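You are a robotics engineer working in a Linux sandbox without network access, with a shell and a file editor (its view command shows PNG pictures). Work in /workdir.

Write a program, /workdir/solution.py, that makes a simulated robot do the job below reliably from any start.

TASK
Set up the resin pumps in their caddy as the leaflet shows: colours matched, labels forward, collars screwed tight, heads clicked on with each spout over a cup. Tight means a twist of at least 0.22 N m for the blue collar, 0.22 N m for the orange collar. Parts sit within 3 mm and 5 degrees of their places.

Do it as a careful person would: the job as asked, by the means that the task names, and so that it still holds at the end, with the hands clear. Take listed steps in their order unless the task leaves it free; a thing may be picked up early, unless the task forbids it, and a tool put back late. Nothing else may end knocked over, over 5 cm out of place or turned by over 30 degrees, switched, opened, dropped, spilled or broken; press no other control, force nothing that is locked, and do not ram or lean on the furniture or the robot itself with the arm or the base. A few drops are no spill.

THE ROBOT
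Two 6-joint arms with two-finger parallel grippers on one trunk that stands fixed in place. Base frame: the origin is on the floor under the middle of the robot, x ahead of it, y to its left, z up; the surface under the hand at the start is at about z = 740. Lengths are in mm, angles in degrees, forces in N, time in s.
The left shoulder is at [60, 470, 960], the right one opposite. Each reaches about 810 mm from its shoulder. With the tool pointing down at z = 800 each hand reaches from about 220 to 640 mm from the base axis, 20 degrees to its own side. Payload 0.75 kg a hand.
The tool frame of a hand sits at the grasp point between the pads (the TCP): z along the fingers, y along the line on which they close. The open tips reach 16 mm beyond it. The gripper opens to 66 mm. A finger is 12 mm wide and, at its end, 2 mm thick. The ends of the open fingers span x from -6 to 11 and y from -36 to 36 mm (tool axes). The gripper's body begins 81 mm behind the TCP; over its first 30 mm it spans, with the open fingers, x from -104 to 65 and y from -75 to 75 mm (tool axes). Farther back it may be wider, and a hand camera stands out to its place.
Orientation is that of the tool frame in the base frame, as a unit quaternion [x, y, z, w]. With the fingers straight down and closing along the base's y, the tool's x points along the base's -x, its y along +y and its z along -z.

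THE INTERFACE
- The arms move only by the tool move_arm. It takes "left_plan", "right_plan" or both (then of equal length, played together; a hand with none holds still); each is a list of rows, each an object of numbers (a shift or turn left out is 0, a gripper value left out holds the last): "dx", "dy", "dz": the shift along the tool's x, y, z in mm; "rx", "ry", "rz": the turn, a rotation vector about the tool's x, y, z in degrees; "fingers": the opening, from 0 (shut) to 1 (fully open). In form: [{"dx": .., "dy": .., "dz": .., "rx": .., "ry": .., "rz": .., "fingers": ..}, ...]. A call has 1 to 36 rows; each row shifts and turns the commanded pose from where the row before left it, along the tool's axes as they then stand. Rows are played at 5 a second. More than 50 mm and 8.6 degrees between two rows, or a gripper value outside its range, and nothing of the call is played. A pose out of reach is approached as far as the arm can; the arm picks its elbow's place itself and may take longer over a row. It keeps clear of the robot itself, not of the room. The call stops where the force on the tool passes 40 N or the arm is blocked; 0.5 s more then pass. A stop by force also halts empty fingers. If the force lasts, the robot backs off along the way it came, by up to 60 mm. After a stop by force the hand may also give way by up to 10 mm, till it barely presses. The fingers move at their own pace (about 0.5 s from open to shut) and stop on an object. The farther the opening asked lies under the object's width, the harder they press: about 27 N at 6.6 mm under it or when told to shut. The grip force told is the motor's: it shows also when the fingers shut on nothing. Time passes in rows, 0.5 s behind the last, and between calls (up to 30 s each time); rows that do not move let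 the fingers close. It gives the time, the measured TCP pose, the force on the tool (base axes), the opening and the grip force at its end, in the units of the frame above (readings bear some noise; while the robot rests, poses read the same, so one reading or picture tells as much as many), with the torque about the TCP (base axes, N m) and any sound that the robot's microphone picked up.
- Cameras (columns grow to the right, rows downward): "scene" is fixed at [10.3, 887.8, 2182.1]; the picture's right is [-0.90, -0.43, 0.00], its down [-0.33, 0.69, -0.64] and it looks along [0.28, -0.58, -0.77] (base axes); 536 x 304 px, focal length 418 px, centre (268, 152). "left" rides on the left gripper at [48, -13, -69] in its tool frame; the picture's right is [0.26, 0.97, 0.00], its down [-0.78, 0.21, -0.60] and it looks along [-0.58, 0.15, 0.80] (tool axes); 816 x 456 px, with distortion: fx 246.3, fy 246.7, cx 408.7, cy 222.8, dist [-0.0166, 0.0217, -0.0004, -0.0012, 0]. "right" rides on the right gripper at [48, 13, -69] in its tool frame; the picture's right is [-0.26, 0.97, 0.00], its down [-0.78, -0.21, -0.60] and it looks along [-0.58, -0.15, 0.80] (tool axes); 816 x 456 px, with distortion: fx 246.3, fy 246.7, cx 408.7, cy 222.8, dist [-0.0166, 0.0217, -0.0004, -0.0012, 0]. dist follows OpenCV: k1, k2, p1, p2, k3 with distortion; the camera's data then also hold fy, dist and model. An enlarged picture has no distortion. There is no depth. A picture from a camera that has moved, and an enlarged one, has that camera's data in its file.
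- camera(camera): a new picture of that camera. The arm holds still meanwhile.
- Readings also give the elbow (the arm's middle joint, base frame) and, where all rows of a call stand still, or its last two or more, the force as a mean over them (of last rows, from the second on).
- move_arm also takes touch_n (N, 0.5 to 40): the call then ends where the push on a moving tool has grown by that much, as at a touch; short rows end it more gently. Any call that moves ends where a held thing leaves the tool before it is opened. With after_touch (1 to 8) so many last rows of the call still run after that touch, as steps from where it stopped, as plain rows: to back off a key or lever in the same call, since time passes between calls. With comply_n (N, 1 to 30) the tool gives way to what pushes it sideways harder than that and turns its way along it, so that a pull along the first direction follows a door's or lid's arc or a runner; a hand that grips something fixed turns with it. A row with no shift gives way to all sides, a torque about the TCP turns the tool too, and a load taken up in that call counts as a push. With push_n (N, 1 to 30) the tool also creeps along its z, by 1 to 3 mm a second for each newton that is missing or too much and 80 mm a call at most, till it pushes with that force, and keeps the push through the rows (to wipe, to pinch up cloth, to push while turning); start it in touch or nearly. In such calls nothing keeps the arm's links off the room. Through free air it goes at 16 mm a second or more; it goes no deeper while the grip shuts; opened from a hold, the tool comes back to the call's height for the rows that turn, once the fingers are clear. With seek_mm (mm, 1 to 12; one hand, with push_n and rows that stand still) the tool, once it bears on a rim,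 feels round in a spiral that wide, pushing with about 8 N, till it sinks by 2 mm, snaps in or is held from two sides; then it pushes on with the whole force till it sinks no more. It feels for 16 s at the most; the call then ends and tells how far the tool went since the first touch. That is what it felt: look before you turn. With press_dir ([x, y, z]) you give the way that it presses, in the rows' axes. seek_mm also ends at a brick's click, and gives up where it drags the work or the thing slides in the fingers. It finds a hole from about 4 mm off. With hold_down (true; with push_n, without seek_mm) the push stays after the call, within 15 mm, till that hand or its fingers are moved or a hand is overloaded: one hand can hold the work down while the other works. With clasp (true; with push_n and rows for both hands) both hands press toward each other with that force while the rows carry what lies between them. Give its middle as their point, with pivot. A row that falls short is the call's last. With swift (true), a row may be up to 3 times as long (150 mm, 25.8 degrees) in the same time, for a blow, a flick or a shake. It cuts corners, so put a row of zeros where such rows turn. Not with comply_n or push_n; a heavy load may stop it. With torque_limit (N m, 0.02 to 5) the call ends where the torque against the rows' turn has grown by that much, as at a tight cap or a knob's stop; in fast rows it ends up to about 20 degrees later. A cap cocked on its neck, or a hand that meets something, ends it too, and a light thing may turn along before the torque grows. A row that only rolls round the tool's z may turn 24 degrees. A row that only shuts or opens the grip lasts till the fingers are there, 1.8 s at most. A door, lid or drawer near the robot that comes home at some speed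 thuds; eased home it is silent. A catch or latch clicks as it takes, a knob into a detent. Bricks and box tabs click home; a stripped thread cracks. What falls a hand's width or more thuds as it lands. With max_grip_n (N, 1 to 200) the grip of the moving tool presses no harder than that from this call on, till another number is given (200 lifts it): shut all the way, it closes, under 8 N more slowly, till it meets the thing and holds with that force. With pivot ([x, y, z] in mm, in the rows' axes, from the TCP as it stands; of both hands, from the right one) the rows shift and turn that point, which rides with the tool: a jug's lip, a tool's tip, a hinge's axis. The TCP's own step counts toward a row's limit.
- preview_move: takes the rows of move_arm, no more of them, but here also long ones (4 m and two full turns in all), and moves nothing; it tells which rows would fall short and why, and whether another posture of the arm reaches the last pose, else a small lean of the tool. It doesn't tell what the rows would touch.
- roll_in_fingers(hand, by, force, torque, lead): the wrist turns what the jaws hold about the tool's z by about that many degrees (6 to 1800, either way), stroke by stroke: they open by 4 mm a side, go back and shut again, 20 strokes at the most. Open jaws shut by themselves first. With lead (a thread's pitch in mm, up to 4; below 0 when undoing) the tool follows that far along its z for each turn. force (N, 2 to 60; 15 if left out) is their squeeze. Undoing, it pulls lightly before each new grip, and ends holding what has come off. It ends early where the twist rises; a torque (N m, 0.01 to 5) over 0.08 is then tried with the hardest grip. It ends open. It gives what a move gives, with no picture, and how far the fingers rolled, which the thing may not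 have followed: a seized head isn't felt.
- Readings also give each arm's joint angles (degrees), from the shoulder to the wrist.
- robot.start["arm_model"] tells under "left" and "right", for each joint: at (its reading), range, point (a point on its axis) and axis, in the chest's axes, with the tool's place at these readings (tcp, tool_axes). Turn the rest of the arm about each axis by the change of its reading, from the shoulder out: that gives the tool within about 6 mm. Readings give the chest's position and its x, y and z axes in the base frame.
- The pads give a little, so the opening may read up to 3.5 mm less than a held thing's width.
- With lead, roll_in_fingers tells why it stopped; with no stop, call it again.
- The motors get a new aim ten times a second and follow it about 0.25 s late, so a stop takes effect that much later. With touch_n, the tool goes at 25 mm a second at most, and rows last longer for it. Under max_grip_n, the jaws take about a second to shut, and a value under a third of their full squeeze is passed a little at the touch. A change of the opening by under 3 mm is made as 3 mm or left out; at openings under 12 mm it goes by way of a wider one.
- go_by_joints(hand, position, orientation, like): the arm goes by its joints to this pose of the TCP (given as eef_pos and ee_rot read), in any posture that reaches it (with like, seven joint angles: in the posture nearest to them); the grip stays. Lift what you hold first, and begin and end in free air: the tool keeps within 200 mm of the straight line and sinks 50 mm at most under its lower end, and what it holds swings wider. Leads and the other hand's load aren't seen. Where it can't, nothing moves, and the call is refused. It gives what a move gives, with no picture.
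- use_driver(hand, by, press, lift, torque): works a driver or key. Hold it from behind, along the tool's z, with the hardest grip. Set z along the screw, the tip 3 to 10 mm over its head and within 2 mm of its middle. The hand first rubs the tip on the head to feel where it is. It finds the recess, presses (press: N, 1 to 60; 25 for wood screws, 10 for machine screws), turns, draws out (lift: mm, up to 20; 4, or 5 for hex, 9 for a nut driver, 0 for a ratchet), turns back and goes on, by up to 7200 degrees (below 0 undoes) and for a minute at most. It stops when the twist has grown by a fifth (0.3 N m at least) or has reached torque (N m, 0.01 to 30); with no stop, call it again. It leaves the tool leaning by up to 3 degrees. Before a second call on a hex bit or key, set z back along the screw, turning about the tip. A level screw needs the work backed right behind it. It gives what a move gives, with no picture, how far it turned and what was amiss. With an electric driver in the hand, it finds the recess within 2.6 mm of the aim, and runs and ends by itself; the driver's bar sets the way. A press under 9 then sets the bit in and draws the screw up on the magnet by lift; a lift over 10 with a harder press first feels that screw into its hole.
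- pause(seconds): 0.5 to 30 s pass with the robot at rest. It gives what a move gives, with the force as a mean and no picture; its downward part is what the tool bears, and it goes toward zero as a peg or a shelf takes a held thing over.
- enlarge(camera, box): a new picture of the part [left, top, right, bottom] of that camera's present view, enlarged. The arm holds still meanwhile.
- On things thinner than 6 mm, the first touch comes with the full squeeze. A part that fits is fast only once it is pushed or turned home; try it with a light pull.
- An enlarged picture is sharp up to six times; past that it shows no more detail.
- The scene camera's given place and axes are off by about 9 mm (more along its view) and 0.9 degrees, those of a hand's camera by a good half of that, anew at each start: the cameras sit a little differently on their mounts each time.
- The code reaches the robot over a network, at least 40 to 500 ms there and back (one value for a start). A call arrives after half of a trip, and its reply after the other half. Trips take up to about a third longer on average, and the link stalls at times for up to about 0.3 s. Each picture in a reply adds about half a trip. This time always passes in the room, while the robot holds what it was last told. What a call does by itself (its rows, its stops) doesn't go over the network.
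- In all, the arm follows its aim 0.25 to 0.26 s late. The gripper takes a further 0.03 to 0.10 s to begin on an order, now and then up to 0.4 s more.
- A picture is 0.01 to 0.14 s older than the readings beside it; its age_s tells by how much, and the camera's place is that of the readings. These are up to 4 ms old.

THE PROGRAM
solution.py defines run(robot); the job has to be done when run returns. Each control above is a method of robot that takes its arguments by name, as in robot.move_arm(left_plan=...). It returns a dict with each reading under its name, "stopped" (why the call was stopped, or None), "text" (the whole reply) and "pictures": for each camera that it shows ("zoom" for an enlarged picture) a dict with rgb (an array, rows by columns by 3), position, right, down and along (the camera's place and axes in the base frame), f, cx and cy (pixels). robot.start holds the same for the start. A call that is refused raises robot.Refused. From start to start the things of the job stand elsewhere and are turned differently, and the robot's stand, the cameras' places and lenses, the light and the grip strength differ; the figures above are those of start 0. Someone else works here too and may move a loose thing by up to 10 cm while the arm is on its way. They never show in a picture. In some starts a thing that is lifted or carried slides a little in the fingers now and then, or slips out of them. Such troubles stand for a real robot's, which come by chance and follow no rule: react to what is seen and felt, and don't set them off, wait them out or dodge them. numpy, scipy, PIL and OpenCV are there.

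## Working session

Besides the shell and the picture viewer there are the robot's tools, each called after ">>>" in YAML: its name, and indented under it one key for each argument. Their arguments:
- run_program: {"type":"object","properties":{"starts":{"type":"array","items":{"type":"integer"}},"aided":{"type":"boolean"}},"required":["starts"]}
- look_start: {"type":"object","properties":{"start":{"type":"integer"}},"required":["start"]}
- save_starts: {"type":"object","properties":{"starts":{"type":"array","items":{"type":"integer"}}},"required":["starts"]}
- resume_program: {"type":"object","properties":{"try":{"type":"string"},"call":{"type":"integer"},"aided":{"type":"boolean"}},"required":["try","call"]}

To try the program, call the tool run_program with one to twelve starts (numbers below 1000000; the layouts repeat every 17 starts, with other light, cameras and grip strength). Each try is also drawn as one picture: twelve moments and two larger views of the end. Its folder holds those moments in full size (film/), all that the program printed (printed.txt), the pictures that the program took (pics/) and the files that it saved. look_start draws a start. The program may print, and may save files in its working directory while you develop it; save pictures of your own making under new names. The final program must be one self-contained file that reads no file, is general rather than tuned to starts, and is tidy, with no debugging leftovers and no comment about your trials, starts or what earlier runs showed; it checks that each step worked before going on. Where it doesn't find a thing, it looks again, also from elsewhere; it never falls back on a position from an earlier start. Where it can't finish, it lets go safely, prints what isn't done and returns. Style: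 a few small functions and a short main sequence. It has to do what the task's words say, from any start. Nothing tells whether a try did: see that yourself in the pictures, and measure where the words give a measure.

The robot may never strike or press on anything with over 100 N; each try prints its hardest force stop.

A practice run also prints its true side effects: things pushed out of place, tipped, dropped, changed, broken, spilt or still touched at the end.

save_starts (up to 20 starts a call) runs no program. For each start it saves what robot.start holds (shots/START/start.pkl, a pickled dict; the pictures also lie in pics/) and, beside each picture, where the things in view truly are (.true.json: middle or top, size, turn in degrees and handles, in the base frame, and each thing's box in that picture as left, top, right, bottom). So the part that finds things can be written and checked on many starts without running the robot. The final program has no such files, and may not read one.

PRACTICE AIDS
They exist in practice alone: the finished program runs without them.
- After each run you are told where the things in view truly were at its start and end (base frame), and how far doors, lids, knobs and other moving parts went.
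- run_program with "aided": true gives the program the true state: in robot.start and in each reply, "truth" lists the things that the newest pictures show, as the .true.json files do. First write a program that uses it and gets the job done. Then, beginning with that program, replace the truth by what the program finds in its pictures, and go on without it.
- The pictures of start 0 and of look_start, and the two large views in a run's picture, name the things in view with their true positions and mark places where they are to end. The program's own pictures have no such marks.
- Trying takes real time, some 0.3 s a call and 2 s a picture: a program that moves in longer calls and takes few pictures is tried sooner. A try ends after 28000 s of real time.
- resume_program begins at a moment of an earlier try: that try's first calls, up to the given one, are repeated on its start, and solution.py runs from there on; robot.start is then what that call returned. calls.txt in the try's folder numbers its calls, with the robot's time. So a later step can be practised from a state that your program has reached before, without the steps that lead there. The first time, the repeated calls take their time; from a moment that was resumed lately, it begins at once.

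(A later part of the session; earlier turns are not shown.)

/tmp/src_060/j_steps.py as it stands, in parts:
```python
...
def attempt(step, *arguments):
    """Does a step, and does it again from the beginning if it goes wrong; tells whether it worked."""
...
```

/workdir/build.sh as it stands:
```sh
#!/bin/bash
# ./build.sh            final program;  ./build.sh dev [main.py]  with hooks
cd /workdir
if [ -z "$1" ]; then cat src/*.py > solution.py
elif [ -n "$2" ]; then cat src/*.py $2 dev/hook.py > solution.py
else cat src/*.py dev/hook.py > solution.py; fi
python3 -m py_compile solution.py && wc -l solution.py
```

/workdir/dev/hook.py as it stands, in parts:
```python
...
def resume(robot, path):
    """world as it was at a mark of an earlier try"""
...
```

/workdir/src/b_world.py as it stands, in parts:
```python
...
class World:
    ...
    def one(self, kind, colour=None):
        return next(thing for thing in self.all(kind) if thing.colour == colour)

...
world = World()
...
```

```bash
cd /workdir; cat > dev/m_col2.py <<'E'

def run(robot):
    resume(robot, STATE)
    print(attempt(fit_collar, world.one("collar", "blue")))
E
dev/mkres 062_start8507 363 dev/m_col2.py
```

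```text
2654 solution.py
```

>>> resume_program:
  try: "062_start8507"
  call: 363
  aided: true

```text
start 8507: the program ran to its end; ended at 851 s after 108 calls; force stops 0; side effects: none; picture: runs/063_start8507/film.png
truly, at the start (base frame, mm): pump caddy middle [518.0, -95.0, 760.0], turned -90.0 degrees; square resin bottle middle [618.0, 80.0, 812.0], turned 1.0 degrees; blue pump middle [593.0, -394.0, 830.0], turned -86.0 degrees; dosing cup middle [474.0, 147.0, 769.0], turned -172.0 degrees; square hardener bottle middle [571.0, 215.0, 812.0], turned -114.0 degrees; orange pump middle [588.0, -314.0, 830.0], turned -86.0 degrees; dosing cup middle [457.0, 255.0, 769.0], turned -179.0 degrees; blue collar middle [625.0, -253.0, 753.0], turned -168.0 degrees; blue pump head middle [537.0, -407.0, 758.0], turned 180.0 degrees; orange collar middle [401.0, -379.0, 755.0], turned 128.0 degrees; orange pump head middle [454.0, -493.0, 753.0], turned -16.0 degrees; bottle board middle [538.0, 168.0, 744.0], turned -91.0 degrees; pump board middle [516.0, -359.0, 806.0], turned -86.0 degrees
truly, at the end (base frame, mm): pump caddy middle [343.0, -88.0, 760.0], turned -179.0 degrees; square resin bottle middle [398.0, -115.0, 820.0], turned 180.0 degrees; blue pump middle [398.0, -115.0, 842.0], turned -54.0 degrees; dosing cup middle [474.0, 147.0, 769.0], turned -172.0 degrees; square hardener bottle middle [288.0, -117.0, 820.0], turned -179.0 degrees; orange pump middle [289.0, -116.0, 842.0], turned -76.0 degrees; dosing cup middle [457.0, 255.0, 769.0], turned -179.0 degrees; blue collar middle [398.0, -115.0, 880.0], turned -159.0 degrees; blue pump head middle [537.0, -407.0, 758.0], turned 180.0 degrees; orange collar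 middle [401.0, -379.0, 755.0], turned 128.0 degrees; orange pump head middle [454.0, -493.0, 753.0], turned -16.0 degrees; bottle board middle [538.0, 168.0, 744.0], turned -91.0 degrees; pump board middle [516.0, -359.0, 806.0], turned -86.0 degrees
True
```

```bash
cd /workdir; cat runs/063_start8507/printed.txt; dev/lg 063_start8507 | grep -v "fine\|right [0-9]\|left [0-9]" | head -90
```

```text
True
[0] >> install blue collar blue
[0] >> locate blue collar 1
[2] PIC 1 right f 837
[2] blue collar q 0.95 seen 1.00 chi 0 [-3.4 -0.5 1.8] tilt 16/16 yaw -7/-168
[2] SITS blue collar [262.9 -133.7 16.4 0. ]
[2] >> plan_transfer blue collar 8
[2] << plan none
[2] >> plan_transfer blue collar 0
[2] << plan none
[2] >> plan_transfer blue collar -4
[2] << plan none
[2] >> draw_out blue collar
[6] PIC 2 right f 844
[6] blue collar q 0.98 seen 0.97 chi 1 [-3.5 -0.6 1.8] tilt 16/16 yaw -7/-168
[8] PIC 3 right f 747
[8] blue collar q 0.99 seen 0.88 chi 1 [-3.5 -0.6 1.8] tilt 16/16 yaw -7/-168
[15] << ease_down 8.4
[20] >> locate blue collar 1
[22] PIC 4 right f 818
[22] << refit 0
[23] PIC 5 right f 245
[23] blue collar q 0.92 seen 1.00 chi 0 [-2.7 -1.6 1.1] tilt 89/90 yaw 148/-152
[24] PIC 6 right f 976
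[24] blue collar q 0.93 seen 1.00 chi 1 [-2.8 -1.1 1.7] tilt 90/90 yaw -152/-152
[24] SITS blue collar [246.3 -121.5 90.2 -0. ]
[24] >> plan_transfer blue collar 8
[24] << plan 4.8 right w35.7 h345 lean60 at[-4.2 1.1 12.5] None [396.4 -116.3 880.2] cpu 4.2
[24] >> pick_up blue collar 
[26] PIC 7 right f 1002
[26] blue collar q 0.91 seen 1.00 chi 1 [-3. -1. 1.8] tilt 90/90 yaw -143/-152
[28] PIC 8 right f 897
[28] blue collar q 0.88 seen 1.00 chi 3 [-3. -0.8 1.8] tilt 90/90 yaw -130/-152
[33] PIC 9 right f 704
[33] blue collar q 0.92 seen 1.00 chi 0 [-2.6 -1.1 0.7] tilt 90/90 yaw -146/-152
[33] >> set_down right 
[35] PIC 10 right f 713
[35] blue collar q 0.92 seen 1.00 chi 0 [-2.5 -1.1 1.6] tilt 1/1 yaw 136/-150
[35] >> call_watcher right 
[37] PIC 11 right f 402
[37] blue collar q 0.79 seen 1.00 chi 1 [-2. -1. 1.7] tilt 1/1 yaw 135/-150
[38] PIC 12 left f 647
[38] blue collar q 0.94 seen 0.94 chi 1 [-2.3 -1.5 0.8] tilt 1/1 yaw 134/-150
[38] blue bottle q 0.95 seen 0.05 chi 1 [-2.9 -0.6 -0.1] tilt 0/0 yaw -89/-179
[38] blue pump q 0.89 seen 0.30 chi 11 [-3.4 -0.7 0.3] tilt 0/0 yaw -58/-56
[38] blue bottle q 0.99 seen 0.09 chi 5 [-2.4 -0.9 -0.2] tilt 0/0 yaw -88/-179
[38] blue pump q 0.90 seen 0.37 chi 6 [-2.8 -1.7 0.4] tilt 0/0 yaw -58/-56
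[38] SITS vague blue collar [-0.2 0.4 0. ]
[40] PIC 13 right f 402
[40] blue collar q 0.84 seen 1.00 chi 0 [-2.4 -1.9 0.9] tilt 0/0 yaw 138/-147
[41] PIC 14 left f 643
[41] blue collar q 0.91 seen 0.92 chi 2 [-2.6 -1.7 1. ] tilt 0/0 yaw 138/-147
[41] blue pump q 0.92 seen 0.27 chi 2 [-2.9 -1.5 0.4] tilt 0/0 yaw -58/-56
[41] blue bottle q 0.99 seen 0.09 chi 2 [-2.4 -1. -0.3] tilt 0/0 yaw -88/-179
[41] blue pump q 0.92 seen 0.37 chi 5 [-2.7 -1.6 0.4] tilt 0/0 yaw -58/-56
[43] PIC 15 right f 454
[43] blue collar q 0.81 seen 0.93 chi 1 [-2.3 -2.2 1.2] tilt 0/0 yaw 137/-148
[44] PIC 16 left f 807
[44] blue collar q 0.91 seen 0.87 chi 4 [-2.6 -2. 1.2] tilt 0/0 yaw 137/-148
[44] blue bottle q 0.92 seen 0.09 chi 2 [-2.4 -1. -0.3] tilt 0/0 yaw -88/-179
[44] blue pump q 0.86 seen 0.24 chi 3 [-2.8 -1.5 0.4] tilt 0/0 yaw -58/-56
[44] blue bottle q 0.98 seen 0.09 chi 1 [-2.4 -1. -0.3] tilt 0/0 yaw -88/-179
[44] blue pump q 0.93 seen 0.25 chi 3 [-2.7 -1.5 0.4] tilt 0/0 yaw -58/-56
[46] PIC 17 right f 651
[46] blue collar q 0.91 seen 0.80 chi 1 [-2.1 -1.3 0.3] tilt 1/1 yaw 137/-147
[47] PIC 18 left f 1011
[47] blue collar q 0.87 seen 0.66 chi 4 [-2.2 -1. 0.4] tilt 1/1 yaw 137/-147
[47] blue bottle q 0.90 seen 0.07 chi 3 [-2.4 -0.9 -0.3] tilt 0/0 yaw -88/-179
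[47] blue pump q 0.74 seen 0.18 chi 2 [-2.8 -1.4 0.4] tilt 0/0 yaw -58/-56
[47] blue bottle q 0.98 seen 0.10 chi 0 [-2.4 -0.9 -0.3] tilt 0/0 yaw -88/-179
[47] blue pump q 0.90 seen 0.18 chi 1 [-2.7 -1.5 0.4] tilt 0/0 yaw -58/-56
[55] << ease_down -0.3
[58] >> locate blue collar 1
[60] PIC 19 right f 825
[60] blue collar q 0.93 seen 0.94 chi 1 [-2. -2. 1.7] tilt 0/0 yaw 138/-147
[60] SITS blue collar [0.5 1.1 0.1 -0. ]
[60] >> tighten blue collar
[62] PIC 20 right f 837
[62] blue collar q 0.93 seen 0.94 chi 0 [-2. -1.9 1.7] tilt 0/0 yaw 138/-147
[64] PIC 21 right f 758
[64] blue collar q 0.93 seen 0.88 chi 2 [-2. -1.8 1.6] tilt 0/0 yaw 138/-147
[73] ROLL 268 0.15 None
[79] ROLL 268 0.15 None
[88] ROLL 268 0.15 None
[93] ROLL 267 0.15 None
[97] ROLL 21 0.15 stopped in row 4 (right hand): the torque grew by the amount asked; the commanded pose is now the measured one
[102] ROLL 3 0.3 stopped in row 5 (right hand): the torque grew by the amount asked; the commanded pose is now the measured one
[104] >> locate blue collar 2
[106] PIC 22 right f 837
[106] blue collar q 0.93 seen 0.76 chi 1 [-1.8 -1.1 2.2] tilt 0/0 yaw -1/-159
[108] PIC 23 right f 837
```

```bash
cd /workdir; dev/mkres 062_start8507 397 dev/m_col2.py
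```

```text
2654 solution.py
```

>>> resume_program:
  try: "062_start8507"
  call: 397
  aided: true

```text
start 8507: the program ran to its end; ended at 936 s after 106 calls; force stops 0; side effects: none; picture: runs/064_start8507/film.png
truly, at the start (base frame, mm): pump caddy middle [518.0, -95.0, 760.0], turned -90.0 degrees; square resin bottle middle [618.0, 80.0, 812.0], turned 1.0 degrees; blue pump middle [593.0, -394.0, 830.0], turned -86.0 degrees; dosing cup middle [474.0, 147.0, 769.0], turned -172.0 degrees; square hardener bottle middle [571.0, 215.0, 812.0], turned -114.0 degrees; orange pump middle [588.0, -314.0, 830.0], turned -86.0 degrees; dosing cup middle [457.0, 255.0, 769.0], turned -179.0 degrees; blue collar middle [625.0, -253.0, 753.0], turned -168.0 degrees; blue pump head middle [537.0, -407.0, 758.0], turned 180.0 degrees; orange collar middle [401.0, -379.0, 755.0], turned 128.0 degrees; orange pump head middle [454.0, -493.0, 753.0], turned -16.0 degrees; bottle board middle [538.0, 168.0, 744.0], turned -91.0 degrees; pump board middle [516.0, -359.0, 806.0], turned -86.0 degrees
truly, at the end (base frame, mm): pump caddy middle [343.0, -88.0, 760.0], turned -179.0 degrees; square resin bottle middle [398.0, -115.0, 820.0], turned 180.0 degrees; blue pump middle [398.0, -115.0, 842.0], turned -61.0 degrees; dosing cup middle [474.0, 147.0, 769.0], turned -172.0 degrees; square hardener bottle middle [288.0, -117.0, 820.0], turned -179.0 degrees; orange pump middle [289.0, -116.0, 842.0], turned -76.0 degrees; dosing cup middle [457.0, 255.0, 769.0], turned -179.0 degrees; blue collar middle [398.0, -115.0, 880.0], turned 170.0 degrees; blue pump head middle [537.0, -407.0, 758.0], turned 180.0 degrees; orange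 collar middle [401.0, -379.0, 755.0], turned 128.0 degrees; orange pump head middle [454.0, -493.0, 753.0], turned -16.0 degrees; bottle board middle [538.0, 168.0, 744.0], turned -91.0 degrees; pump board middle [516.0, -359.0, 806.0], turned -86.0 degrees
True
```

```bash
cd /workdir; cat runs/064_start8507/printed.txt; dev/lg 064_start8507 | grep -v "fine\|right [0-9]\|left [0-9]\|PIC\|pump q\|bottle q" | head -90
```

```text
True
[0] >> install blue collar blue
[0] >> locate blue collar 1
[2] blue collar q 0.77 seen 1.00 chi 0 [-2.7 -1.7 1.7] tilt 0/180 yaw -4/-137
[2] blue collar q 0.96 seen 1.00 chi 0 [-2.6 -1.6 0.1] tilt 179/180 yaw 175/-137
[2] SITS blue collar [204. -122.4 178.7 -0. ]
[2] >> plan_transfer blue collar 8
[2] << plan none
[2] >> plan_transfer blue collar 0
[2] << plan 10.8 right w35.7 h165 lean160 at[3.3 -0.9 0.6] w35.7 h75 lean40 at[-0.8 -3.1 13.8] [396.3 -116.3 880.2] cpu 5.0
[2] >> pick_up blue collar 
[5] blue collar q 0.89 seen 1.00 chi 0 [-2.7 -1.6 0.2] tilt 179/180 yaw 175/-137
[7] blue collar q 0.91 seen 1.00 chi 0 [-2.7 -1.5 0.2] tilt 179/180 yaw 175/-137
[15] blue collar q 0.87 seen 1.00 chi 1 [-2.5 -1.4 0.6] tilt 179/180 yaw 176/-137
[17] blue collar q 0.92 seen 1.00 chi 0 [-1.8 -1.4 1.1] tilt 119/118 yaw 52/133
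[20] blue collar q 0.92 seen 0.85 chi 4 [-3. -0.5 0.9] tilt 119/118 yaw 51/133
[22] blue collar q 0.93 seen 0.84 chi 2 [-2.3 -0.5 0.9] tilt 119/118 yaw 50/133
[27] blue collar q 0.92 seen 0.99 chi 0 [-3.1 -0.6 0.7] tilt 119/119 yaw 52/133
[28] >> set_down left 
[30] blue collar q 0.96 seen 0.91 chi 0 [-2.8 -2.3 0.1] tilt 1/1 yaw -135/180
[30] >> call_watcher left 
[32] blue collar q 0.95 seen 0.88 chi 1 [-2.9 -1.8 -0.6] tilt 1/1 yaw -135/180
[33] blue collar q 0.86 seen 0.95 chi 2 [-3.2 -2.1 -0. ] tilt 1/1 yaw -135/180
[33] SITS vague blue collar [-0.2 0.3 0. ]
[35] blue collar q 0.95 seen 0.95 chi 1 [-2.8 -1.2 1.1] tilt 0/0 yaw -133/-179
[36] blue collar q 0.91 seen 0.93 chi 3 [-2.8 -1.2 0.9] tilt 0/0 yaw -133/-179
[39] blue collar q 0.97 seen 0.91 chi 1 [-3.1 -1.5 -0.1] tilt 0/0 yaw -133/-179
[40] blue collar q 0.94 seen 0.89 chi 2 [-2.9 -1.7 0.9] tilt 0/0 yaw -133/-179
[43] blue collar q 0.95 seen 0.71 chi 1 [-2.9 -1.6 0.2] tilt 0/0 yaw -133/-179
[44] blue collar q 0.88 seen 0.68 chi 2 [-2.6 -1.6 0.2] tilt 0/0 yaw -133/-179
[53] << ease_down -0.0
[56] >> locate blue collar 1
[59] blue collar q 0.95 seen 0.93 chi 1 [-1.7 -0.9 1.7] tilt 0/0 yaw -133/-180
[59] SITS blue collar [1.7 1.2 0.3 -0. ]
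[59] >> tighten blue collar
[62] blue collar q 0.93 seen 0.92 chi 0 [-1.8 -0.9 1.6] tilt 0/0 yaw -133/-180
[64] blue collar q 0.90 seen 0.88 chi 1 [-1.7 -0.8 1.5] tilt 0/0 yaw -133/-180
[73] ROLL 268 0.15 None
[78] ROLL 268 0.15 None
[85] ROLL 268 0.15 None
[92] ROLL 268 0.15 None
[96] ROLL 21 0.15 stopped in row 4 (right hand): the torque grew by the amount asked; the commanded pose is now the measured one
[100] ROLL 3 0.3 stopped in row 5 (right hand): the torque grew by the amount asked; the commanded pose is now the measured one
[102] >> locate blue collar 2
[104] blue collar q 0.94 seen 0.78 chi 1 [-2.1 -1.4 2.3] tilt 0/0 yaw -1/170
[106] blue collar q 0.92 seen 0.78 chi 2 [-2.7 -1.3 1.8] tilt 0/0 yaw -1/170
[106] SITS blue collar [0.1 -7.7 0.3 0. ]
[106] real 145 cpu 20
```

```bash
cd /workdir; rm -rf /tmp/src_064; cp -r src /tmp/src_064; ./build.sh dev; df -h /workdir | tail -1
```

```text
2647 solution.py
/dev/vda        252G   38G   45G  46% /
```

>>> run_program:
  starts: [10200,10201,10202,10203,10204,10205,10206,10207,10208,10209,10210,10211]
  aided: true

```text
start 10200: the program ran to its end; ended at 1367 s after 780 calls; force stops 0; side effects: none; picture: runs/065_start10200/film.png
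truly, at the start (base frame, mm): pump caddy middle [482.0, -96.0, 760.0], turned -165.0 degrees; square resin bottle middle [627.0, 120.0, 812.0], turned -43.0 degrees; blue pump middle [621.0, -404.0, 830.0], turned -87.0 degrees; dosing cup middle [490.0, 148.0, 769.0], turned -107.0 degrees; square hardener bottle middle [512.0, 238.0, 812.0], turned -83.0 degrees; orange pump middle [616.0, -324.0, 830.0], turned -87.0 degrees; dosing cup middle [399.0, 272.0, 756.0], turned 65.0 degrees; blue collar middle [421.0, -298.0, 754.0], turned 157.0 degrees; blue pump head middle [514.0, -355.0, 771.0], turned 93.0 degrees; orange collar middle [432.0, -445.0, 755.0], turned 174.0 degrees; orange pump head middle [537.0, -470.0, 753.0], turned -111.0 degrees; bottle board middle [531.0, 173.0, 744.0], turned -97.0 degrees; pump board middle [543.0, -368.0, 806.0], turned -87.0 degrees
truly, at the end (base frame, mm): pump caddy middle [333.0, -76.0, 760.0], turned 179.0 degrees; square resin bottle middle [387.0, -104.0, 820.0], turned 179.0 degrees; dosing cup middle [389.0, -44.0, 777.0], turned -176.0 degrees; square hardener bottle middle [277.0, -103.0, 820.0], turned 178.0 degrees; orange pump middle [277.0, -104.0, 842.0], turned -61.0 degrees; dosing cup middle [278.0, -42.0, 777.0], turned 137.0 degrees; blue collar middle [387.0, -104.0, 880.0], turned 47.0 degrees; blue pump head middle [388.0, -78.0, 921.0], turned 178.0 degrees; orange collar middle [277.0, -103.0, 880.0], turned -24.0 degrees; orange pump head middle [277.0, -77.0, 921.0], turned 180.0 degrees; pump board middle [543.0, -368.0, 806.0], turned -87.0 degrees
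the orange collar is not where it was
All done.

start 10201: the program ran to its end; ended at 1491 s after 883 calls; force stops 0; side effects: none; picture: runs/065_start10201/film.png
truly, at the start (base frame, mm): pump caddy middle [535.0, -86.0, 760.0], turned -87.0 degrees; square resin bottle middle [691.0, 128.0, 768.0], turned -94.0 degrees; blue pump middle [540.0, -423.0, 830.0], turned -98.0 degrees; dosing cup middle [372.0, 95.0, 756.0], turned 79.0 degrees; square hardener bottle middle [417.0, 208.0, 812.0], turned 36.0 degrees; orange pump middle [551.0, -343.0, 830.0], turned -98.0 degrees; dosing cup middle [494.0, 193.0, 769.0], turned 168.0 degrees; blue collar middle [495.0, -413.0, 757.0], turned -9.0 degrees; blue pump head middle [327.0, -396.0, 753.0], turned -77.0 degrees; orange collar middle [400.0, -319.0, 757.0], turned 132.0 degrees; orange pump head middle [399.0, -522.0, 752.0], turned -107.0 degrees; bottle board middle [516.0, 150.0, 744.0], turned -91.0 degrees; pump board middle [471.0, -373.0, 806.0], turned -98.0 degrees
truly, at the end (base frame, mm): pump caddy middle [337.0, -79.0, 760.0], turned 180.0 degrees; square resin bottle middle [392.0, -107.0, 820.0], turned 180.0 degrees; dosing cup middle [392.0, -44.0, 777.0], turned 122.0 degrees; square hardener bottle middle [282.0, -107.0, 820.0], turned 179.0 degrees; dosing cup middle [282.0, -47.0, 777.0], turned 125.0 degrees; blue collar middle [392.0, -107.0, 880.0], turned -68.0 degrees; blue pump head middle [392.0, -80.0, 921.0], turned 180.0 degrees; orange collar middle [282.0, -107.0, 880.0], turned 62.0 degrees; orange pump head middle [282.0, -81.0, 921.0], turned 178.0 degrees; pump board middle [471.0, -373.0, 806.0], turned -98.0 degrees
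the fingers did not get hold of the orange head
the orange head is not where it was
All done.

start 10202: the program ran to its end; ended at 1590 s after 759 calls; force stops 0; side effects: none; picture: runs/065_start10202/film.png
truly, at the start (base frame, mm): pump caddy middle [625.0, -94.0, 760.0], turned -103.0 degrees; square resin bottle middle [670.0, 126.0, 812.0], turned 176.0 degrees; blue pump middle [642.0, -388.0, 830.0], turned -93.0 degrees; dosing cup middle [456.0, 58.0, 769.0], turned -93.0 degrees; square hardener bottle middle [610.0, 238.0, 812.0], turned -111.0 degrees; orange pump middle [647.0, -308.0, 830.0], turned -93.0 degrees; dosing cup middle [497.0, 142.0, 769.0], turned 81.0 degrees; blue collar middle [634.0, -446.0, 757.0], turned 133.0 degrees; blue pump head middle [501.0, -327.0, 758.0], turned -123.0 degrees; orange collar middle [458.0, -250.0, 754.0], turned -85.0 degrees; orange pump head middle [558.0, -413.0, 758.0], turned 108.0 degrees; pump board middle [570.0, -343.0, 806.0], turned -93.0 degrees; bottle board middle [562.0, 154.0, 744.0], turned -90.0 degrees
truly, at the end (base frame, mm): pump caddy middle [332.0, -73.0, 760.0], turned 180.0 degrees; square resin bottle middle [387.0, -101.0, 820.0], turned 180.0 degrees; dosing cup middle [389.0, -40.0, 777.0], turned -154.0 degrees; square hardener bottle middle [276.0, -100.0, 820.0], turned 179.0 degrees; orange pump middle [277.0, -100.0, 842.0], turned -77.0 degrees; dosing cup middle [278.0, -38.0, 777.0], turned 9.0 degrees; blue collar middle [387.0, -101.0, 880.0], turned -175.0 degrees; blue pump head middle [388.0, -76.0, 921.0], turned 178.0 degrees; orange collar middle [276.0, -100.0, 880.0], turned 19.0 degrees; orange pump head middle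 [278.0, -74.0, 921.0], turned 178.0 degrees; pump board middle [570.0, -343.0, 806.0], turned -93.0 degrees
All done.

start 10203: the program ran to its end; ended at 1547 s after 893 calls; force stops 0; side effects: none; picture: runs/065_start10203/film.png
truly, at the start (base frame, mm): pump caddy middle [537.0, -101.0, 760.0], turned -89.0 degrees; square resin bottle middle [479.0, 187.0, 812.0], turned 87.0 degrees; blue pump middle [598.0, -381.0, 830.0], turned -86.0 degrees; dosing cup middle [462.0, 64.0, 769.0], turned -40.0 degrees; square hardener bottle middle [619.0, 232.0, 812.0], turned 50.0 degrees; orange pump middle [594.0, -301.0, 830.0], turned -86.0 degrees; dosing cup middle [371.0, 195.0, 756.0], turned 50.0 degrees; blue collar middle [421.0, -449.0, 754.0], turned -71.0 degrees; blue pump head middle [501.0, -381.0, 760.0], turned -71.0 degrees; orange collar middle [514.0, -271.0, 757.0], turned -67.0 degrees; orange pump head middle [496.0, -408.0, 771.0], turned 94.0 degrees; pump board middle [521.0, -346.0, 806.0], turned -86.0 degrees; bottle board middle [507.0, 154.0, 744.0], turned -97.0 degrees
truly, at the end (base frame, mm): pump caddy middle [320.0, -74.0, 760.0], turned -170.0 degrees; square resin bottle middle [379.0, -92.0, 820.0], turned -171.0 degrees; dosing cup middle [369.0, -33.0, 777.0], turned -106.0 degrees; square hardener bottle middle [271.0, -111.0, 820.0], turned -171.0 degrees; dosing cup middle [260.0, -52.0, 777.0], turned 78.0 degrees; blue collar middle [379.0, -92.0, 880.0], turned -121.0 degrees; blue pump head middle [374.0, -67.0, 921.0], turned -168.0 degrees; orange collar middle [271.0, -111.0, 880.0], turned 86.0 degrees; orange pump head middle [267.0, -86.0, 921.0], turned -170.0 degrees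; pump board middle [525.0, -344.0, 806.0], turned -86.0 degrees
the caddy is not where it was
the fingers did not get hold of the caddy
All done.

start 10204: the program ran to its end; ended at 1244 s after 733 calls; force stops 0; side effects: none; picture: runs/065_start10204/film.png
truly, at the start (base frame, mm): pump caddy middle [536.0, -50.0, 760.0], turned -10.0 degrees; square resin bottle middle [586.0, 123.0, 812.0], turned 122.0 degrees; blue pump middle [621.0, -330.0, 830.0], turned -85.0 degrees; dosing cup middle [423.0, 140.0, 769.0], turned 19.0 degrees; square hardener bottle middle [529.0, 220.0, 812.0], turned -13.0 degrees; orange pump middle [614.0, -250.0, 830.0], turned -85.0 degrees; dosing cup middle [435.0, 274.0, 769.0], turned -27.0 degrees; blue collar middle [562.0, -188.0, 755.0], turned -146.0 degrees; blue pump head middle [491.0, -297.0, 758.0], turned 94.0 degrees; orange collar middle [420.0, -234.0, 755.0], turned -176.0 degrees; orange pump head middle [519.0, -359.0, 771.0], turned 95.0 degrees; pump board middle [542.0, -296.0, 806.0], turned -85.0 degrees; bottle board middle [512.0, 212.0, 744.0], turned -102.0 degrees
truly, at the end (base frame, mm): pump caddy middle [308.0, -66.0, 760.0], turned -177.0 degrees; square resin bottle middle [364.0, -91.0, 820.0], turned -178.0 degrees; blue pump middle [365.0, -91.0, 842.0], turned -31.0 degrees; dosing cup middle [360.0, -31.0, 777.0], turned -32.0 degrees; square hardener bottle middle [254.0, -96.0, 820.0], turned -178.0 degrees; dosing cup middle [252.0, -36.0, 777.0], turned -85.0 degrees; blue collar middle [364.0, -91.0, 880.0], turned 101.0 degrees; blue pump head middle [364.0, -64.0, 921.0], turned -178.0 degrees; orange collar middle [254.0, -96.0, 880.0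], turned 118.0 degrees; orange pump head middle [253.0, -70.0, 921.0], turned -177.0 degrees; pump board middle [542.0, -296.0, 806.0], turned -85.0 degrees; bottle board middle [512.0, 212.0, 744.0], turned -102.0 degrees
All done.

start 10205: the program ran to its end; ended at 1500 s after 839 calls; force stops 0; side effects: none; picture: runs/065_start10205/film.png
truly, at the start (base frame, mm): pump caddy middle [518.0, -95.0, 760.0], turned -90.0 degrees; square resin bottle middle [664.0, 181.0, 768.0], turned -8.0 degrees; blue pump middle [570.0, -397.0, 830.0], turned -88.0 degrees; dosing cup middle [460.0, 141.0, 769.0], turned 104.0 degrees; square hardener bottle middle [470.0, 251.0, 812.0], turned -117.0 degrees; orange pump middle [568.0, -317.0, 830.0], turned -88.0 degrees; dosing cup middle [563.0, 91.0, 769.0], turned 45.0 degrees; blue collar middle [520.0, -268.0, 757.0], turned -35.0 degrees; blue pump head middle [378.0, -377.0, 752.0], turned 174.0 degrees; orange collar middle [609.0, -450.0, 754.0], turned 21.0 degrees; orange pump head middle [441.0, -513.0, 752.0], turned -67.0 degrees; bottle board middle [467.0, 161.0, 744.0], turned -71.0 degrees; pump board middle [494.0, -359.0, 806.0], turned -88.0 degrees
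truly, at the end (base frame, mm): pump caddy middle [338.0, -78.0, 760.0], turned 179.0 degrees; square resin bottle middle [393.0, -106.0, 820.0], turned -179.0 degrees; blue pump middle [393.0, -107.0, 842.0], turned -62.0 degrees; dosing cup middle [395.0, -42.0, 777.0], turned 21.0 degrees; square hardener bottle middle [283.0, -105.0, 820.0], turned 179.0 degrees; orange pump middle [283.0, -105.0, 842.0], turned -69.0 degrees; dosing cup middle [285.0, -43.0, 777.0], turned 17.0 degrees; blue collar middle [393.0, -106.0, 880.0], turned -55.0 degrees; blue pump head middle [394.0, -81.0, 920.0], turned 179.0 degrees; orange collar middle [283.0, -105.0, 880.0], turned 73.0 degrees; orange pump head middle [283.0, -79.0, 921.0], turned 179.0 degrees; pump board middle [494.0, -359.0, 806.0], turned -88.0 degrees
All done.

start 10206: the program ran to its end; ended at 703 s after 360 calls; force stops 0; side effects: none; picture: runs/065_start10206/film.png
truly, at the start (base frame, mm): pump caddy middle [576.0, -98.0, 760.0], turned 84.0 degrees; square resin bottle middle [550.0, 118.0, 812.0], turned -60.0 degrees; blue pump middle [595.0, -391.0, 830.0], turned -93.0 degrees; dosing cup middle [451.0, 126.0, 769.0], turned 10.0 degrees; square hardener bottle middle [617.0, 224.0, 812.0], turned -111.0 degrees; orange pump middle [599.0, -311.0, 830.0], turned -93.0 degrees; dosing cup middle [448.0, 220.0, 769.0], turned -8.0 degrees; blue collar middle [535.0, -282.0, 757.0], turned -93.0 degrees; blue pump head middle [501.0, -366.0, 758.0], turned 99.0 degrees; orange collar middle [400.0, -409.0, 754.0], turned -21.0 degrees; orange pump head middle [506.0, -443.0, 755.0], turned -63.0 degrees; pump board middle [522.0, -347.0, 806.0], turned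 -93.0 degrees; bottle board middle [517.0, 140.0, 744.0], turned -92.0 degrees
truly, at the end (base frame, mm): pump caddy middle [330.0, -68.0, 760.0], turned 176.0 degrees; square resin bottle middle [383.0, -100.0, 820.0], turned 176.0 degrees; blue pump middle [383.0, -98.0, 842.0], turned -43.0 degrees; dosing cup middle [451.0, 126.0, 769.0], turned 10.0 degrees; square hardener bottle middle [273.0, -92.0, 820.0], turned 176.0 degrees; orange pump middle [273.0, -91.0, 842.0], turned -62.0 degrees; dosing cup middle [448.0, 220.0, 769.0], turned -8.0 degrees; blue collar middle [605.0, -325.0, 757.0], turned -91.0 degrees; blue pump head middle [502.0, -370.0, 758.0], turned 100.0 degrees; orange collar middle [400.0, -412.0, 754.0], turned -25.0 degrees; orange pump head middle [507.0, -448.0, 755.0], turned -64.0 degrees; pump board middle [522.0, -351.0, 806.0], turned -92.0 degrees
no grip takes the blue collar
no grip takes the blue collar
no grip takes the blue collar
no grip takes the blue collar
no grip takes the blue collar
no grip takes the blue collar
Not done: blue collar tight, orange collar tight, blue head clicked on, orange head clicked on, cup under the blue spout, cup under the orange spout, last look

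start 10207: the program ran to its end; ended at 1570 s after 885 calls; force stops 0; side effects: none; picture: runs/065_start10207/film.png
truly, at the start (base frame, mm): pump caddy middle [518.0, -95.0, 760.0], turned -90.0 degrees; square resin bottle middle [618.0, 80.0, 812.0], turned 1.0 degrees; blue pump middle [593.0, -394.0, 830.0], turned -86.0 degrees; dosing cup middle [474.0, 147.0, 769.0], turned -172.0 degrees; square hardener bottle middle [571.0, 215.0, 812.0], turned -114.0 degrees; orange pump middle [588.0, -314.0, 830.0], turned -86.0 degrees; dosing cup middle [457.0, 255.0, 769.0], turned -179.0 degrees; blue collar middle [625.0, -253.0, 753.0], turned -168.0 degrees; blue pump head middle [537.0, -407.0, 758.0], turned 180.0 degrees; orange collar middle [401.0, -379.0, 755.0], turned 128.0 degrees; orange pump head middle [454.0, -493.0, 753.0], turned -16.0 degrees; bottle board middle [538.0, 168.0, 744.0], turned -91.0 degrees; pump board middle [516.0, -359.0, 806.0], turned -86.0 degrees
truly, at the end (base frame, mm): pump caddy middle [339.0, -89.0, 760.0], turned 179.0 degrees; square resin bottle middle [394.0, -118.0, 820.0], turned -180.0 degrees; dosing cup middle [394.0, -57.0, 777.0], turned 106.0 degrees; square hardener bottle middle [284.0, -116.0, 820.0], turned 179.0 degrees; dosing cup middle [284.0, -53.0, 777.0], turned 151.0 degrees; blue collar middle [394.0, -118.0, 880.0], turned -54.0 degrees; blue pump head middle [394.0, -92.0, 920.0], turned 179.0 degrees; orange collar middle [284.0, -116.0, 880.0], turned -106.0 degrees; orange pump head middle [285.0, -90.0, 921.0], turned 178.0 degrees; pump board middle [514.0, -357.0, 806.0], turned -87.0 degrees
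the blue collar is not where it was
All done.

start 10208: the program ran to its end; ended at 1587 s after 876 calls; force stops 0; side effects: none; picture: runs/065_start10208/film.png
truly, at the start (base frame, mm): pump caddy middle [518.0, -95.0, 760.0], turned -90.0 degrees; square resin bottle middle [599.0, 62.0, 812.0], turned 75.0 degrees; blue pump middle [587.0, -401.0, 830.0], turned -91.0 degrees; dosing cup middle [472.0, 66.0, 769.0], turned -104.0 degrees; square hardener bottle middle [531.0, 345.0, 768.0], turned -89.0 degrees; orange pump middle [589.0, -321.0, 830.0], turned -91.0 degrees; dosing cup middle [371.0, 257.0, 756.0], turned -96.0 degrees; blue collar middle [406.0, -361.0, 757.0], turned -135.0 degrees; blue pump head middle [514.0, -355.0, 768.0], turned -118.0 degrees; orange collar middle [465.0, -261.0, 757.0], turned 126.0 degrees; orange pump head middle [427.0, -524.0, 752.0], turned 102.0 degrees; pump board middle [513.0, -360.0, 806.0], turned -91.0 degrees; bottle board middle [518.0, 150.0, 744.0], turned -90.0 degrees
truly, at the end (base frame, mm): pump caddy middle [328.0, -73.0, 760.0], turned -176.0 degrees; square resin bottle middle [386.0, -97.0, 820.0], turned -176.0 degrees; dosing cup middle [381.0, -35.0, 777.0], turned -157.0 degrees; square hardener bottle middle [276.0, -104.0, 820.0], turned -177.0 degrees; dosing cup middle [272.0, -44.0, 777.0], turned 33.0 degrees; blue collar middle [386.0, -97.0, 880.0], turned -170.0 degrees; blue pump head middle [384.0, -71.0, 921.0], turned -176.0 degrees; orange collar middle [276.0, -104.0, 880.0], turned 79.0 degrees; orange pump head middle [276.0, -78.0, 921.0], turned -178.0 degrees; pump board middle [513.0, -360.0, 806.0], turned -91.0 degrees
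All done.

start 10209: the program ran to its end; ended at 1494 s after 796 calls; force stops 0; side effects: none; picture: runs/065_start10209/film.png
truly, at the start (base frame, mm): pump caddy middle [584.0, -39.0, 760.0], turned 20.0 degrees; square resin bottle middle [550.0, 172.0, 812.0], turned 172.0 degrees; blue pump middle [632.0, -344.0, 830.0], turned -97.0 degrees; dosing cup middle [442.0, 242.0, 756.0], turned 117.0 degrees; square hardener bottle middle [651.0, 312.0, 809.0], turned -133.0 degrees; orange pump middle [641.0, -265.0, 830.0], turned -97.0 degrees; dosing cup middle [523.0, 307.0, 769.0], turned -54.0 degrees; blue collar middle [466.0, -394.0, 754.0], turned -111.0 degrees; blue pump head middle [535.0, -278.0, 771.0], turned 83.0 degrees; orange collar middle [462.0, -236.0, 757.0], turned 99.0 degrees; orange pump head middle [500.0, -330.0, 758.0], turned -127.0 degrees; pump board middle [562.0, -296.0, 806.0], turned -97.0 degrees
truly, at the end (base frame, mm): pump caddy middle [336.0, -70.0, 760.0], turned 179.0 degrees; square resin bottle middle [391.0, -98.0, 820.0], turned 179.0 degrees; blue pump middle [391.0, -98.0, 842.0], turned -93.0 degrees; dosing cup middle [391.0, -36.0, 777.0], turned -98.0 degrees; square hardener bottle middle [281.0, -97.0, 820.0], turned 179.0 degrees; orange pump middle [282.0, -96.0, 842.0], turned -93.0 degrees; dosing cup middle [280.0, -34.0, 777.0], turned -154.0 degrees; blue collar middle [391.0, -98.0, 880.0], turned -14.0 degrees; blue pump head middle [392.0, -72.0, 921.0], turned 179.0 degrees; orange collar middle [281.0, -97.0, 880.0], turned 65.0 degrees; orange pump head middle [282.0, -70.0, 921.0], turned 180.0 degrees; pump board middle [561.0, -309.0, 806.0], turned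 -93.0 degrees
All done.

start 10210: the program ran to its end; ended at 1493 s after 757 calls; force stops 0; side effects: none; picture: runs/065_start10210/film.png
truly, at the start (base frame, mm): pump caddy middle [547.0, -99.0, 760.0], turned -93.0 degrees; square resin bottle middle [470.0, 165.0, 812.0], turned -145.0 degrees; blue pump middle [589.0, -403.0, 830.0], turned -86.0 degrees; dosing cup middle [405.0, 74.0, 769.0], turned 103.0 degrees; square hardener bottle middle [552.0, 252.0, 812.0], turned 139.0 degrees; orange pump middle [584.0, -323.0, 830.0], turned -86.0 degrees; dosing cup middle [438.0, 281.0, 756.0], turned -168.0 degrees; blue collar middle [619.0, -269.0, 754.0], turned -168.0 degrees; blue pump head middle [412.0, -385.0, 758.0], turned 19.0 degrees; orange collar middle [399.0, -290.0, 757.0], turned 70.0 degrees; orange pump head middle [558.0, -497.0, 753.0], turned 20.0 degrees; pump board middle [512.0, -368.0, 806.0], turned -86.0 degrees; bottle board middle [501.0, 157.0, 744.0], turned -80.0 degrees
truly, at the end (base frame, mm): pump caddy middle [342.0, -92.0, 760.0], turned -178.0 degrees; square resin bottle middle [398.0, -117.0, 820.0], turned -178.0 degrees; dosing cup middle [396.0, -57.0, 777.0], turned 80.0 degrees; square hardener bottle middle [288.0, -122.0, 820.0], turned -179.0 degrees; dosing cup middle [286.0, -62.0, 777.0], turned 18.0 degrees; blue collar middle [398.0, -117.0, 880.0], turned -143.0 degrees; blue pump head middle [398.0, -92.0, 921.0], turned -179.0 degrees; orange collar middle [288.0, -122.0, 880.0], turned 166.0 degrees; orange pump head middle [287.0, -96.0, 921.0], turned -178.0 degrees; pump board middle [512.0, -367.0, 806.0], turned -86.0 degrees
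the caddy is not where it was
All done.

start 10211: the program ran to its end; ended at 1540 s after 822 calls; force stops 0; side effects: none; picture: runs/065_start10211/film.png
truly, at the start (base frame, mm): pump caddy middle [570.0, -106.0, 760.0], turned -90.0 degrees; square resin bottle middle [579.0, 102.0, 812.0], turned -85.0 degrees; blue pump middle [595.0, -378.0, 830.0], turned -85.0 degrees; dosing cup middle [474.0, 111.0, 769.0], turned -56.0 degrees; square hardener bottle middle [495.0, 236.0, 812.0], turned 156.0 degrees; orange pump middle [588.0, -298.0, 830.0], turned -85.0 degrees; dosing cup middle [415.0, 212.0, 769.0], turned -12.0 degrees; blue collar middle [402.0, -257.0, 754.0], turned -13.0 degrees; blue pump head middle [368.0, -458.0, 752.0], turned -138.0 degrees; orange collar middle [602.0, -443.0, 755.0], turned 12.0 degrees; orange pump head middle [515.0, -401.0, 769.0], turned -64.0 degrees; pump board middle [516.0, -344.0, 806.0], turned -85.0 degrees; bottle board middle [507.0, 137.0, 744.0], turned -94.0 degrees
truly, at the end (base frame, mm): pump caddy middle [321.0, -70.0, 760.0], turned -179.0 degrees; square resin bottle middle [376.0, -97.0, 820.0], turned -179.0 degrees; blue pump middle [376.0, -97.0, 842.0], turned -39.0 degrees; dosing cup middle [374.0, -33.0, 777.0], turned -152.0 degrees; square hardener bottle middle [266.0, -100.0, 820.0], turned -179.0 degrees; dosing cup middle [265.0, -39.0, 777.0], turned -49.0 degrees; blue collar middle [376.0, -97.0, 880.0], turned -41.0 degrees; blue pump head middle [375.0, -71.0, 921.0], turned -178.0 degrees; orange collar middle [266.0, -100.0, 880.0], turned 52.0 degrees; orange pump head middle [266.0, -73.0, 921.0], turned 179.0 degrees; pump board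 middle [504.0, -344.0, 806.0], turned -86.0 degrees
All done.
```

```bash
cd /workdir; dev/brief 065
```

```text
065_start10200 w697; [209] replan blue bottle  8; [445] !! pick_up the orange collar is not where it was; calls 780 drags 1
065_start10201 w689; [89] STOP  arm was blocked; the commanded pose is now the measured one; [178] replan bottle  8; [213] replan orange bottle  8; [677] !! pick_up the fingers did not get hold of the orange head; [683] replan orange head  8; [683] replan orange head  0; [687] !! pick_up the orange head is not where it was; calls 880 drags 2
065_start10202 w695; calls 759 drags 2
065_start10203 w686; [75] !! drag_caddy the caddy is not where it was; [91] !! drag_caddy the fingers did not get hold of the caddy; [228] replan bottle  8; [263] replan bottle  8; [297] replan orange bottle  8; calls 891 drags 3
065_start10204 w636; calls 732 drags 1
065_start10205 w690; [108] STOP  arm was blocked; the commanded pose is now the measured one; [638] heard: pop; calls 838 drags 2
065_start10206 w693; [85] STOP  arm was blocked; the commanded pose is now the measured one; [334] replan blue collar  8; [334] replan blue collar  0; [334] replan blue collar  -4; [334] >> draw_out blue collar; [334] !! draw_out no grip takes the blue collar; [338] replan blue collar  8; [338] replan blue collar  0; [338] replan blue collar  -4; [338] >> draw_out blue collar; [338] !! draw_out no grip takes the blue collar; [342] replan blue collar  8; [342] replan blue collar  0; [342] replan blue collar  -4; [342] >> draw_out blue collar; [342] !! draw_out no grip takes the blue collar; [346] replan blue collar  8; [346] replan blue collar  0; [346] replan blue collar  -4; [346] >> draw_out blue collar; [346] !! draw_out no grip takes the blue collar; [350] replan blue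 collar  8; [350] replan blue collar  0; [350] replan blue collar  -4; [350] >> draw_out blue collar; [350] !! draw_out no grip takes the blue collar; [354] replan blue collar  8; [354] replan blue collar  0; [354] replan blue collar  -4; [354] >> draw_out blue collar; [354] !! draw_out no grip takes the blue collar; calls 357 drags 2
065_start10207 w694; [218] replan blue bottle  8; [362] replan blue collar  8; [362] replan blue collar  0; [362] replan blue collar  -4; [362] >> draw_out blue collar; [380] again blue collar  -4; [387] replan blue collar  8; [387] replan blue collar  0; [390] !! pick_up the blue collar is not where it was; [394] replan blue collar  8; [394] replan blue collar  0; [693] heard: pop; calls 884 drags 1
065_start10208 w691; [144] replan orange bottle  8; [230] replan bottle  8; [264] replan bottle  8; [298] replan blue bottle  8; calls 876 drags 1
065_start10209 w633; [102] LEFT; calls 795 drags 3
065_start10210 w690; [78] !! drag_caddy the caddy is not where it was; [326] replan blue collar  8; [326] replan blue collar  0; [326] replan blue collar  -4; [326] >> draw_out blue collar; [340] again blue collar  -4; [349] replan blue collar  8; calls 753 drags 2
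065_start10211 w691; [81] STOP  arm was blocked; the commanded pose is now the measured one; [254] again blue bottle  8; [608] replan orange head  8; [608] replan orange head  0; [608] replan orange head  -4; [608] >> draw_out orange head; [631] replan orange head  8; calls 818 drags 2
```

```bash
cd /workdir; dev/lg 065_start10206 | grep -n "blue collar" | head -20; dev/lg 065_start10206 325 340 | head -40
```

```text
61:[36] blue collar q 1.00 seen 0.84 chi 0 [1.2 -4.9 -0.4] tilt 3/0 yaw 0/-93
62:[36] blue collar q 0.99 seen 0.88 chi 0 [1.2 -4.9 -0.4] tilt 3/0 yaw 1/-93
123:[60] >> locate blue collar 1
126:[62] blue collar q 0.96 seen 1.00 chi 3 [0.3 -2.6 1.2] tilt 0/0 yaw -0/-93
214:[115] >> locate blue collar 1
217:[117] blue collar q 0.94 seen 1.00 chi 11 [0.2 1.1 1.1] tilt 0/0 yaw -0/-92
628:[327] >> install blue collar blue
629:[327] >> locate blue collar 1
638:[333] blue collar q 0.99 seen 0.72 chi 0 [-1.6 -3.1 0.1] tilt 1/0 yaw 1/-91
640:[334] blue collar q 0.98 seen 1.00 chi 1 [-1.9 -3.2 0.4] tilt 0/0 yaw 2/-91
641:[334] SITS blue collar [314.5 -129.5 0.6 0. ]
642:[334] >> plan_transfer blue collar 8
644:[334] >> plan_transfer blue collar 0
646:[334] >> plan_transfer blue collar -4
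648:[334] >> draw_out blue collar
649:[334] !! draw_out no grip takes the blue collar
650:[334] !! install no grip takes the blue collar
656:[336] >> install blue collar blue
657:[336] >> locate blue collar 1
660:[338] blue collar q 0.95 seen 1.00 chi 0 [-2. -2.9 0.2] tilt 0/0 yaw 2/-91
[325] right 6 [237.8, -74.1, 939.2] F [1.3, -0.7, -4.6] w 25.3 
[325] >> locate orange pump 1
[326] right 5 [207.0, -70.7, 955.8] F [-0.5, 4.1, -2.6] w 66.0 
[327] PIC 109 right f 986
[327] orange pump q 0.98 seen 0.69 chi 1 [3. -0.2 -0.7] tilt 0/0 yaw -66/-62
[327] SITS orange pump [1.9 -1.1 0.1 0. ]
[327] >> install blue collar blue
[327] >> locate blue collar 1
[328] right 16 [495.9, -241.1, 812.6] F [-7.6, -6.0, 2.4] w 66.0 
[329] PIC 110 right f 779
[329] << refit 0
[330] PIC 111 right f 245
[331] right 20 [491.6, -247.3, 816.8] F [-5.8, -4.5, 1.9] w 66.0 
[332] PIC 112 right f 837
[332] << refit 0
[333] PIC 113 right f 245
[333] blue collar q 0.99 seen 0.72 chi 0 [-1.6 -3.1 0.1] tilt 1/0 yaw 1/-91
[334] PIC 114 right f 1011
[334] blue collar q 0.98 seen 1.00 chi 1 [-1.9 -3.2 0.4] tilt 0/0 yaw 2/-91
[334] SITS blue collar [314.5 -129.5 0.6 0. ]
[334] >> plan_transfer blue collar 8
[334] << plan none
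[334] >> plan_transfer blue collar 0
[334] << plan none
[334] >> plan_transfer blue collar -4
[334] << plan none
[334] >> draw_out blue collar
[334] !! draw_out no grip takes the blue collar
[334] !! install no grip takes the blue collar
[334] >> recover
[334] >> locate caddy 1
[335] right 17 [304.2, -43.0, 939.0] F [-5.7, -11.5, -1.7] w 66.0 
[336] PIC 115 right f 466
[336] caddy q 0.95 seen 0.52 chi 1 [2.3 -1.1 0. ] tilt 0/0 yaw 176/176
[336] >> install blue collar blue
[336] >> locate blue collar 1
[337] right 25 [540.2, -261.7, 838.8] F [-6.5, -5.7, 2.5] w 66.0 
[338] PIC 116 right f 1021
[338] blue collar q 0.95 seen 1.00 chi 0 [-2. -2.9 0.2] tilt 0/0 yaw 2/-91
[338] SITS blue collar [314.4 -129.7 0.8 0. ]
```

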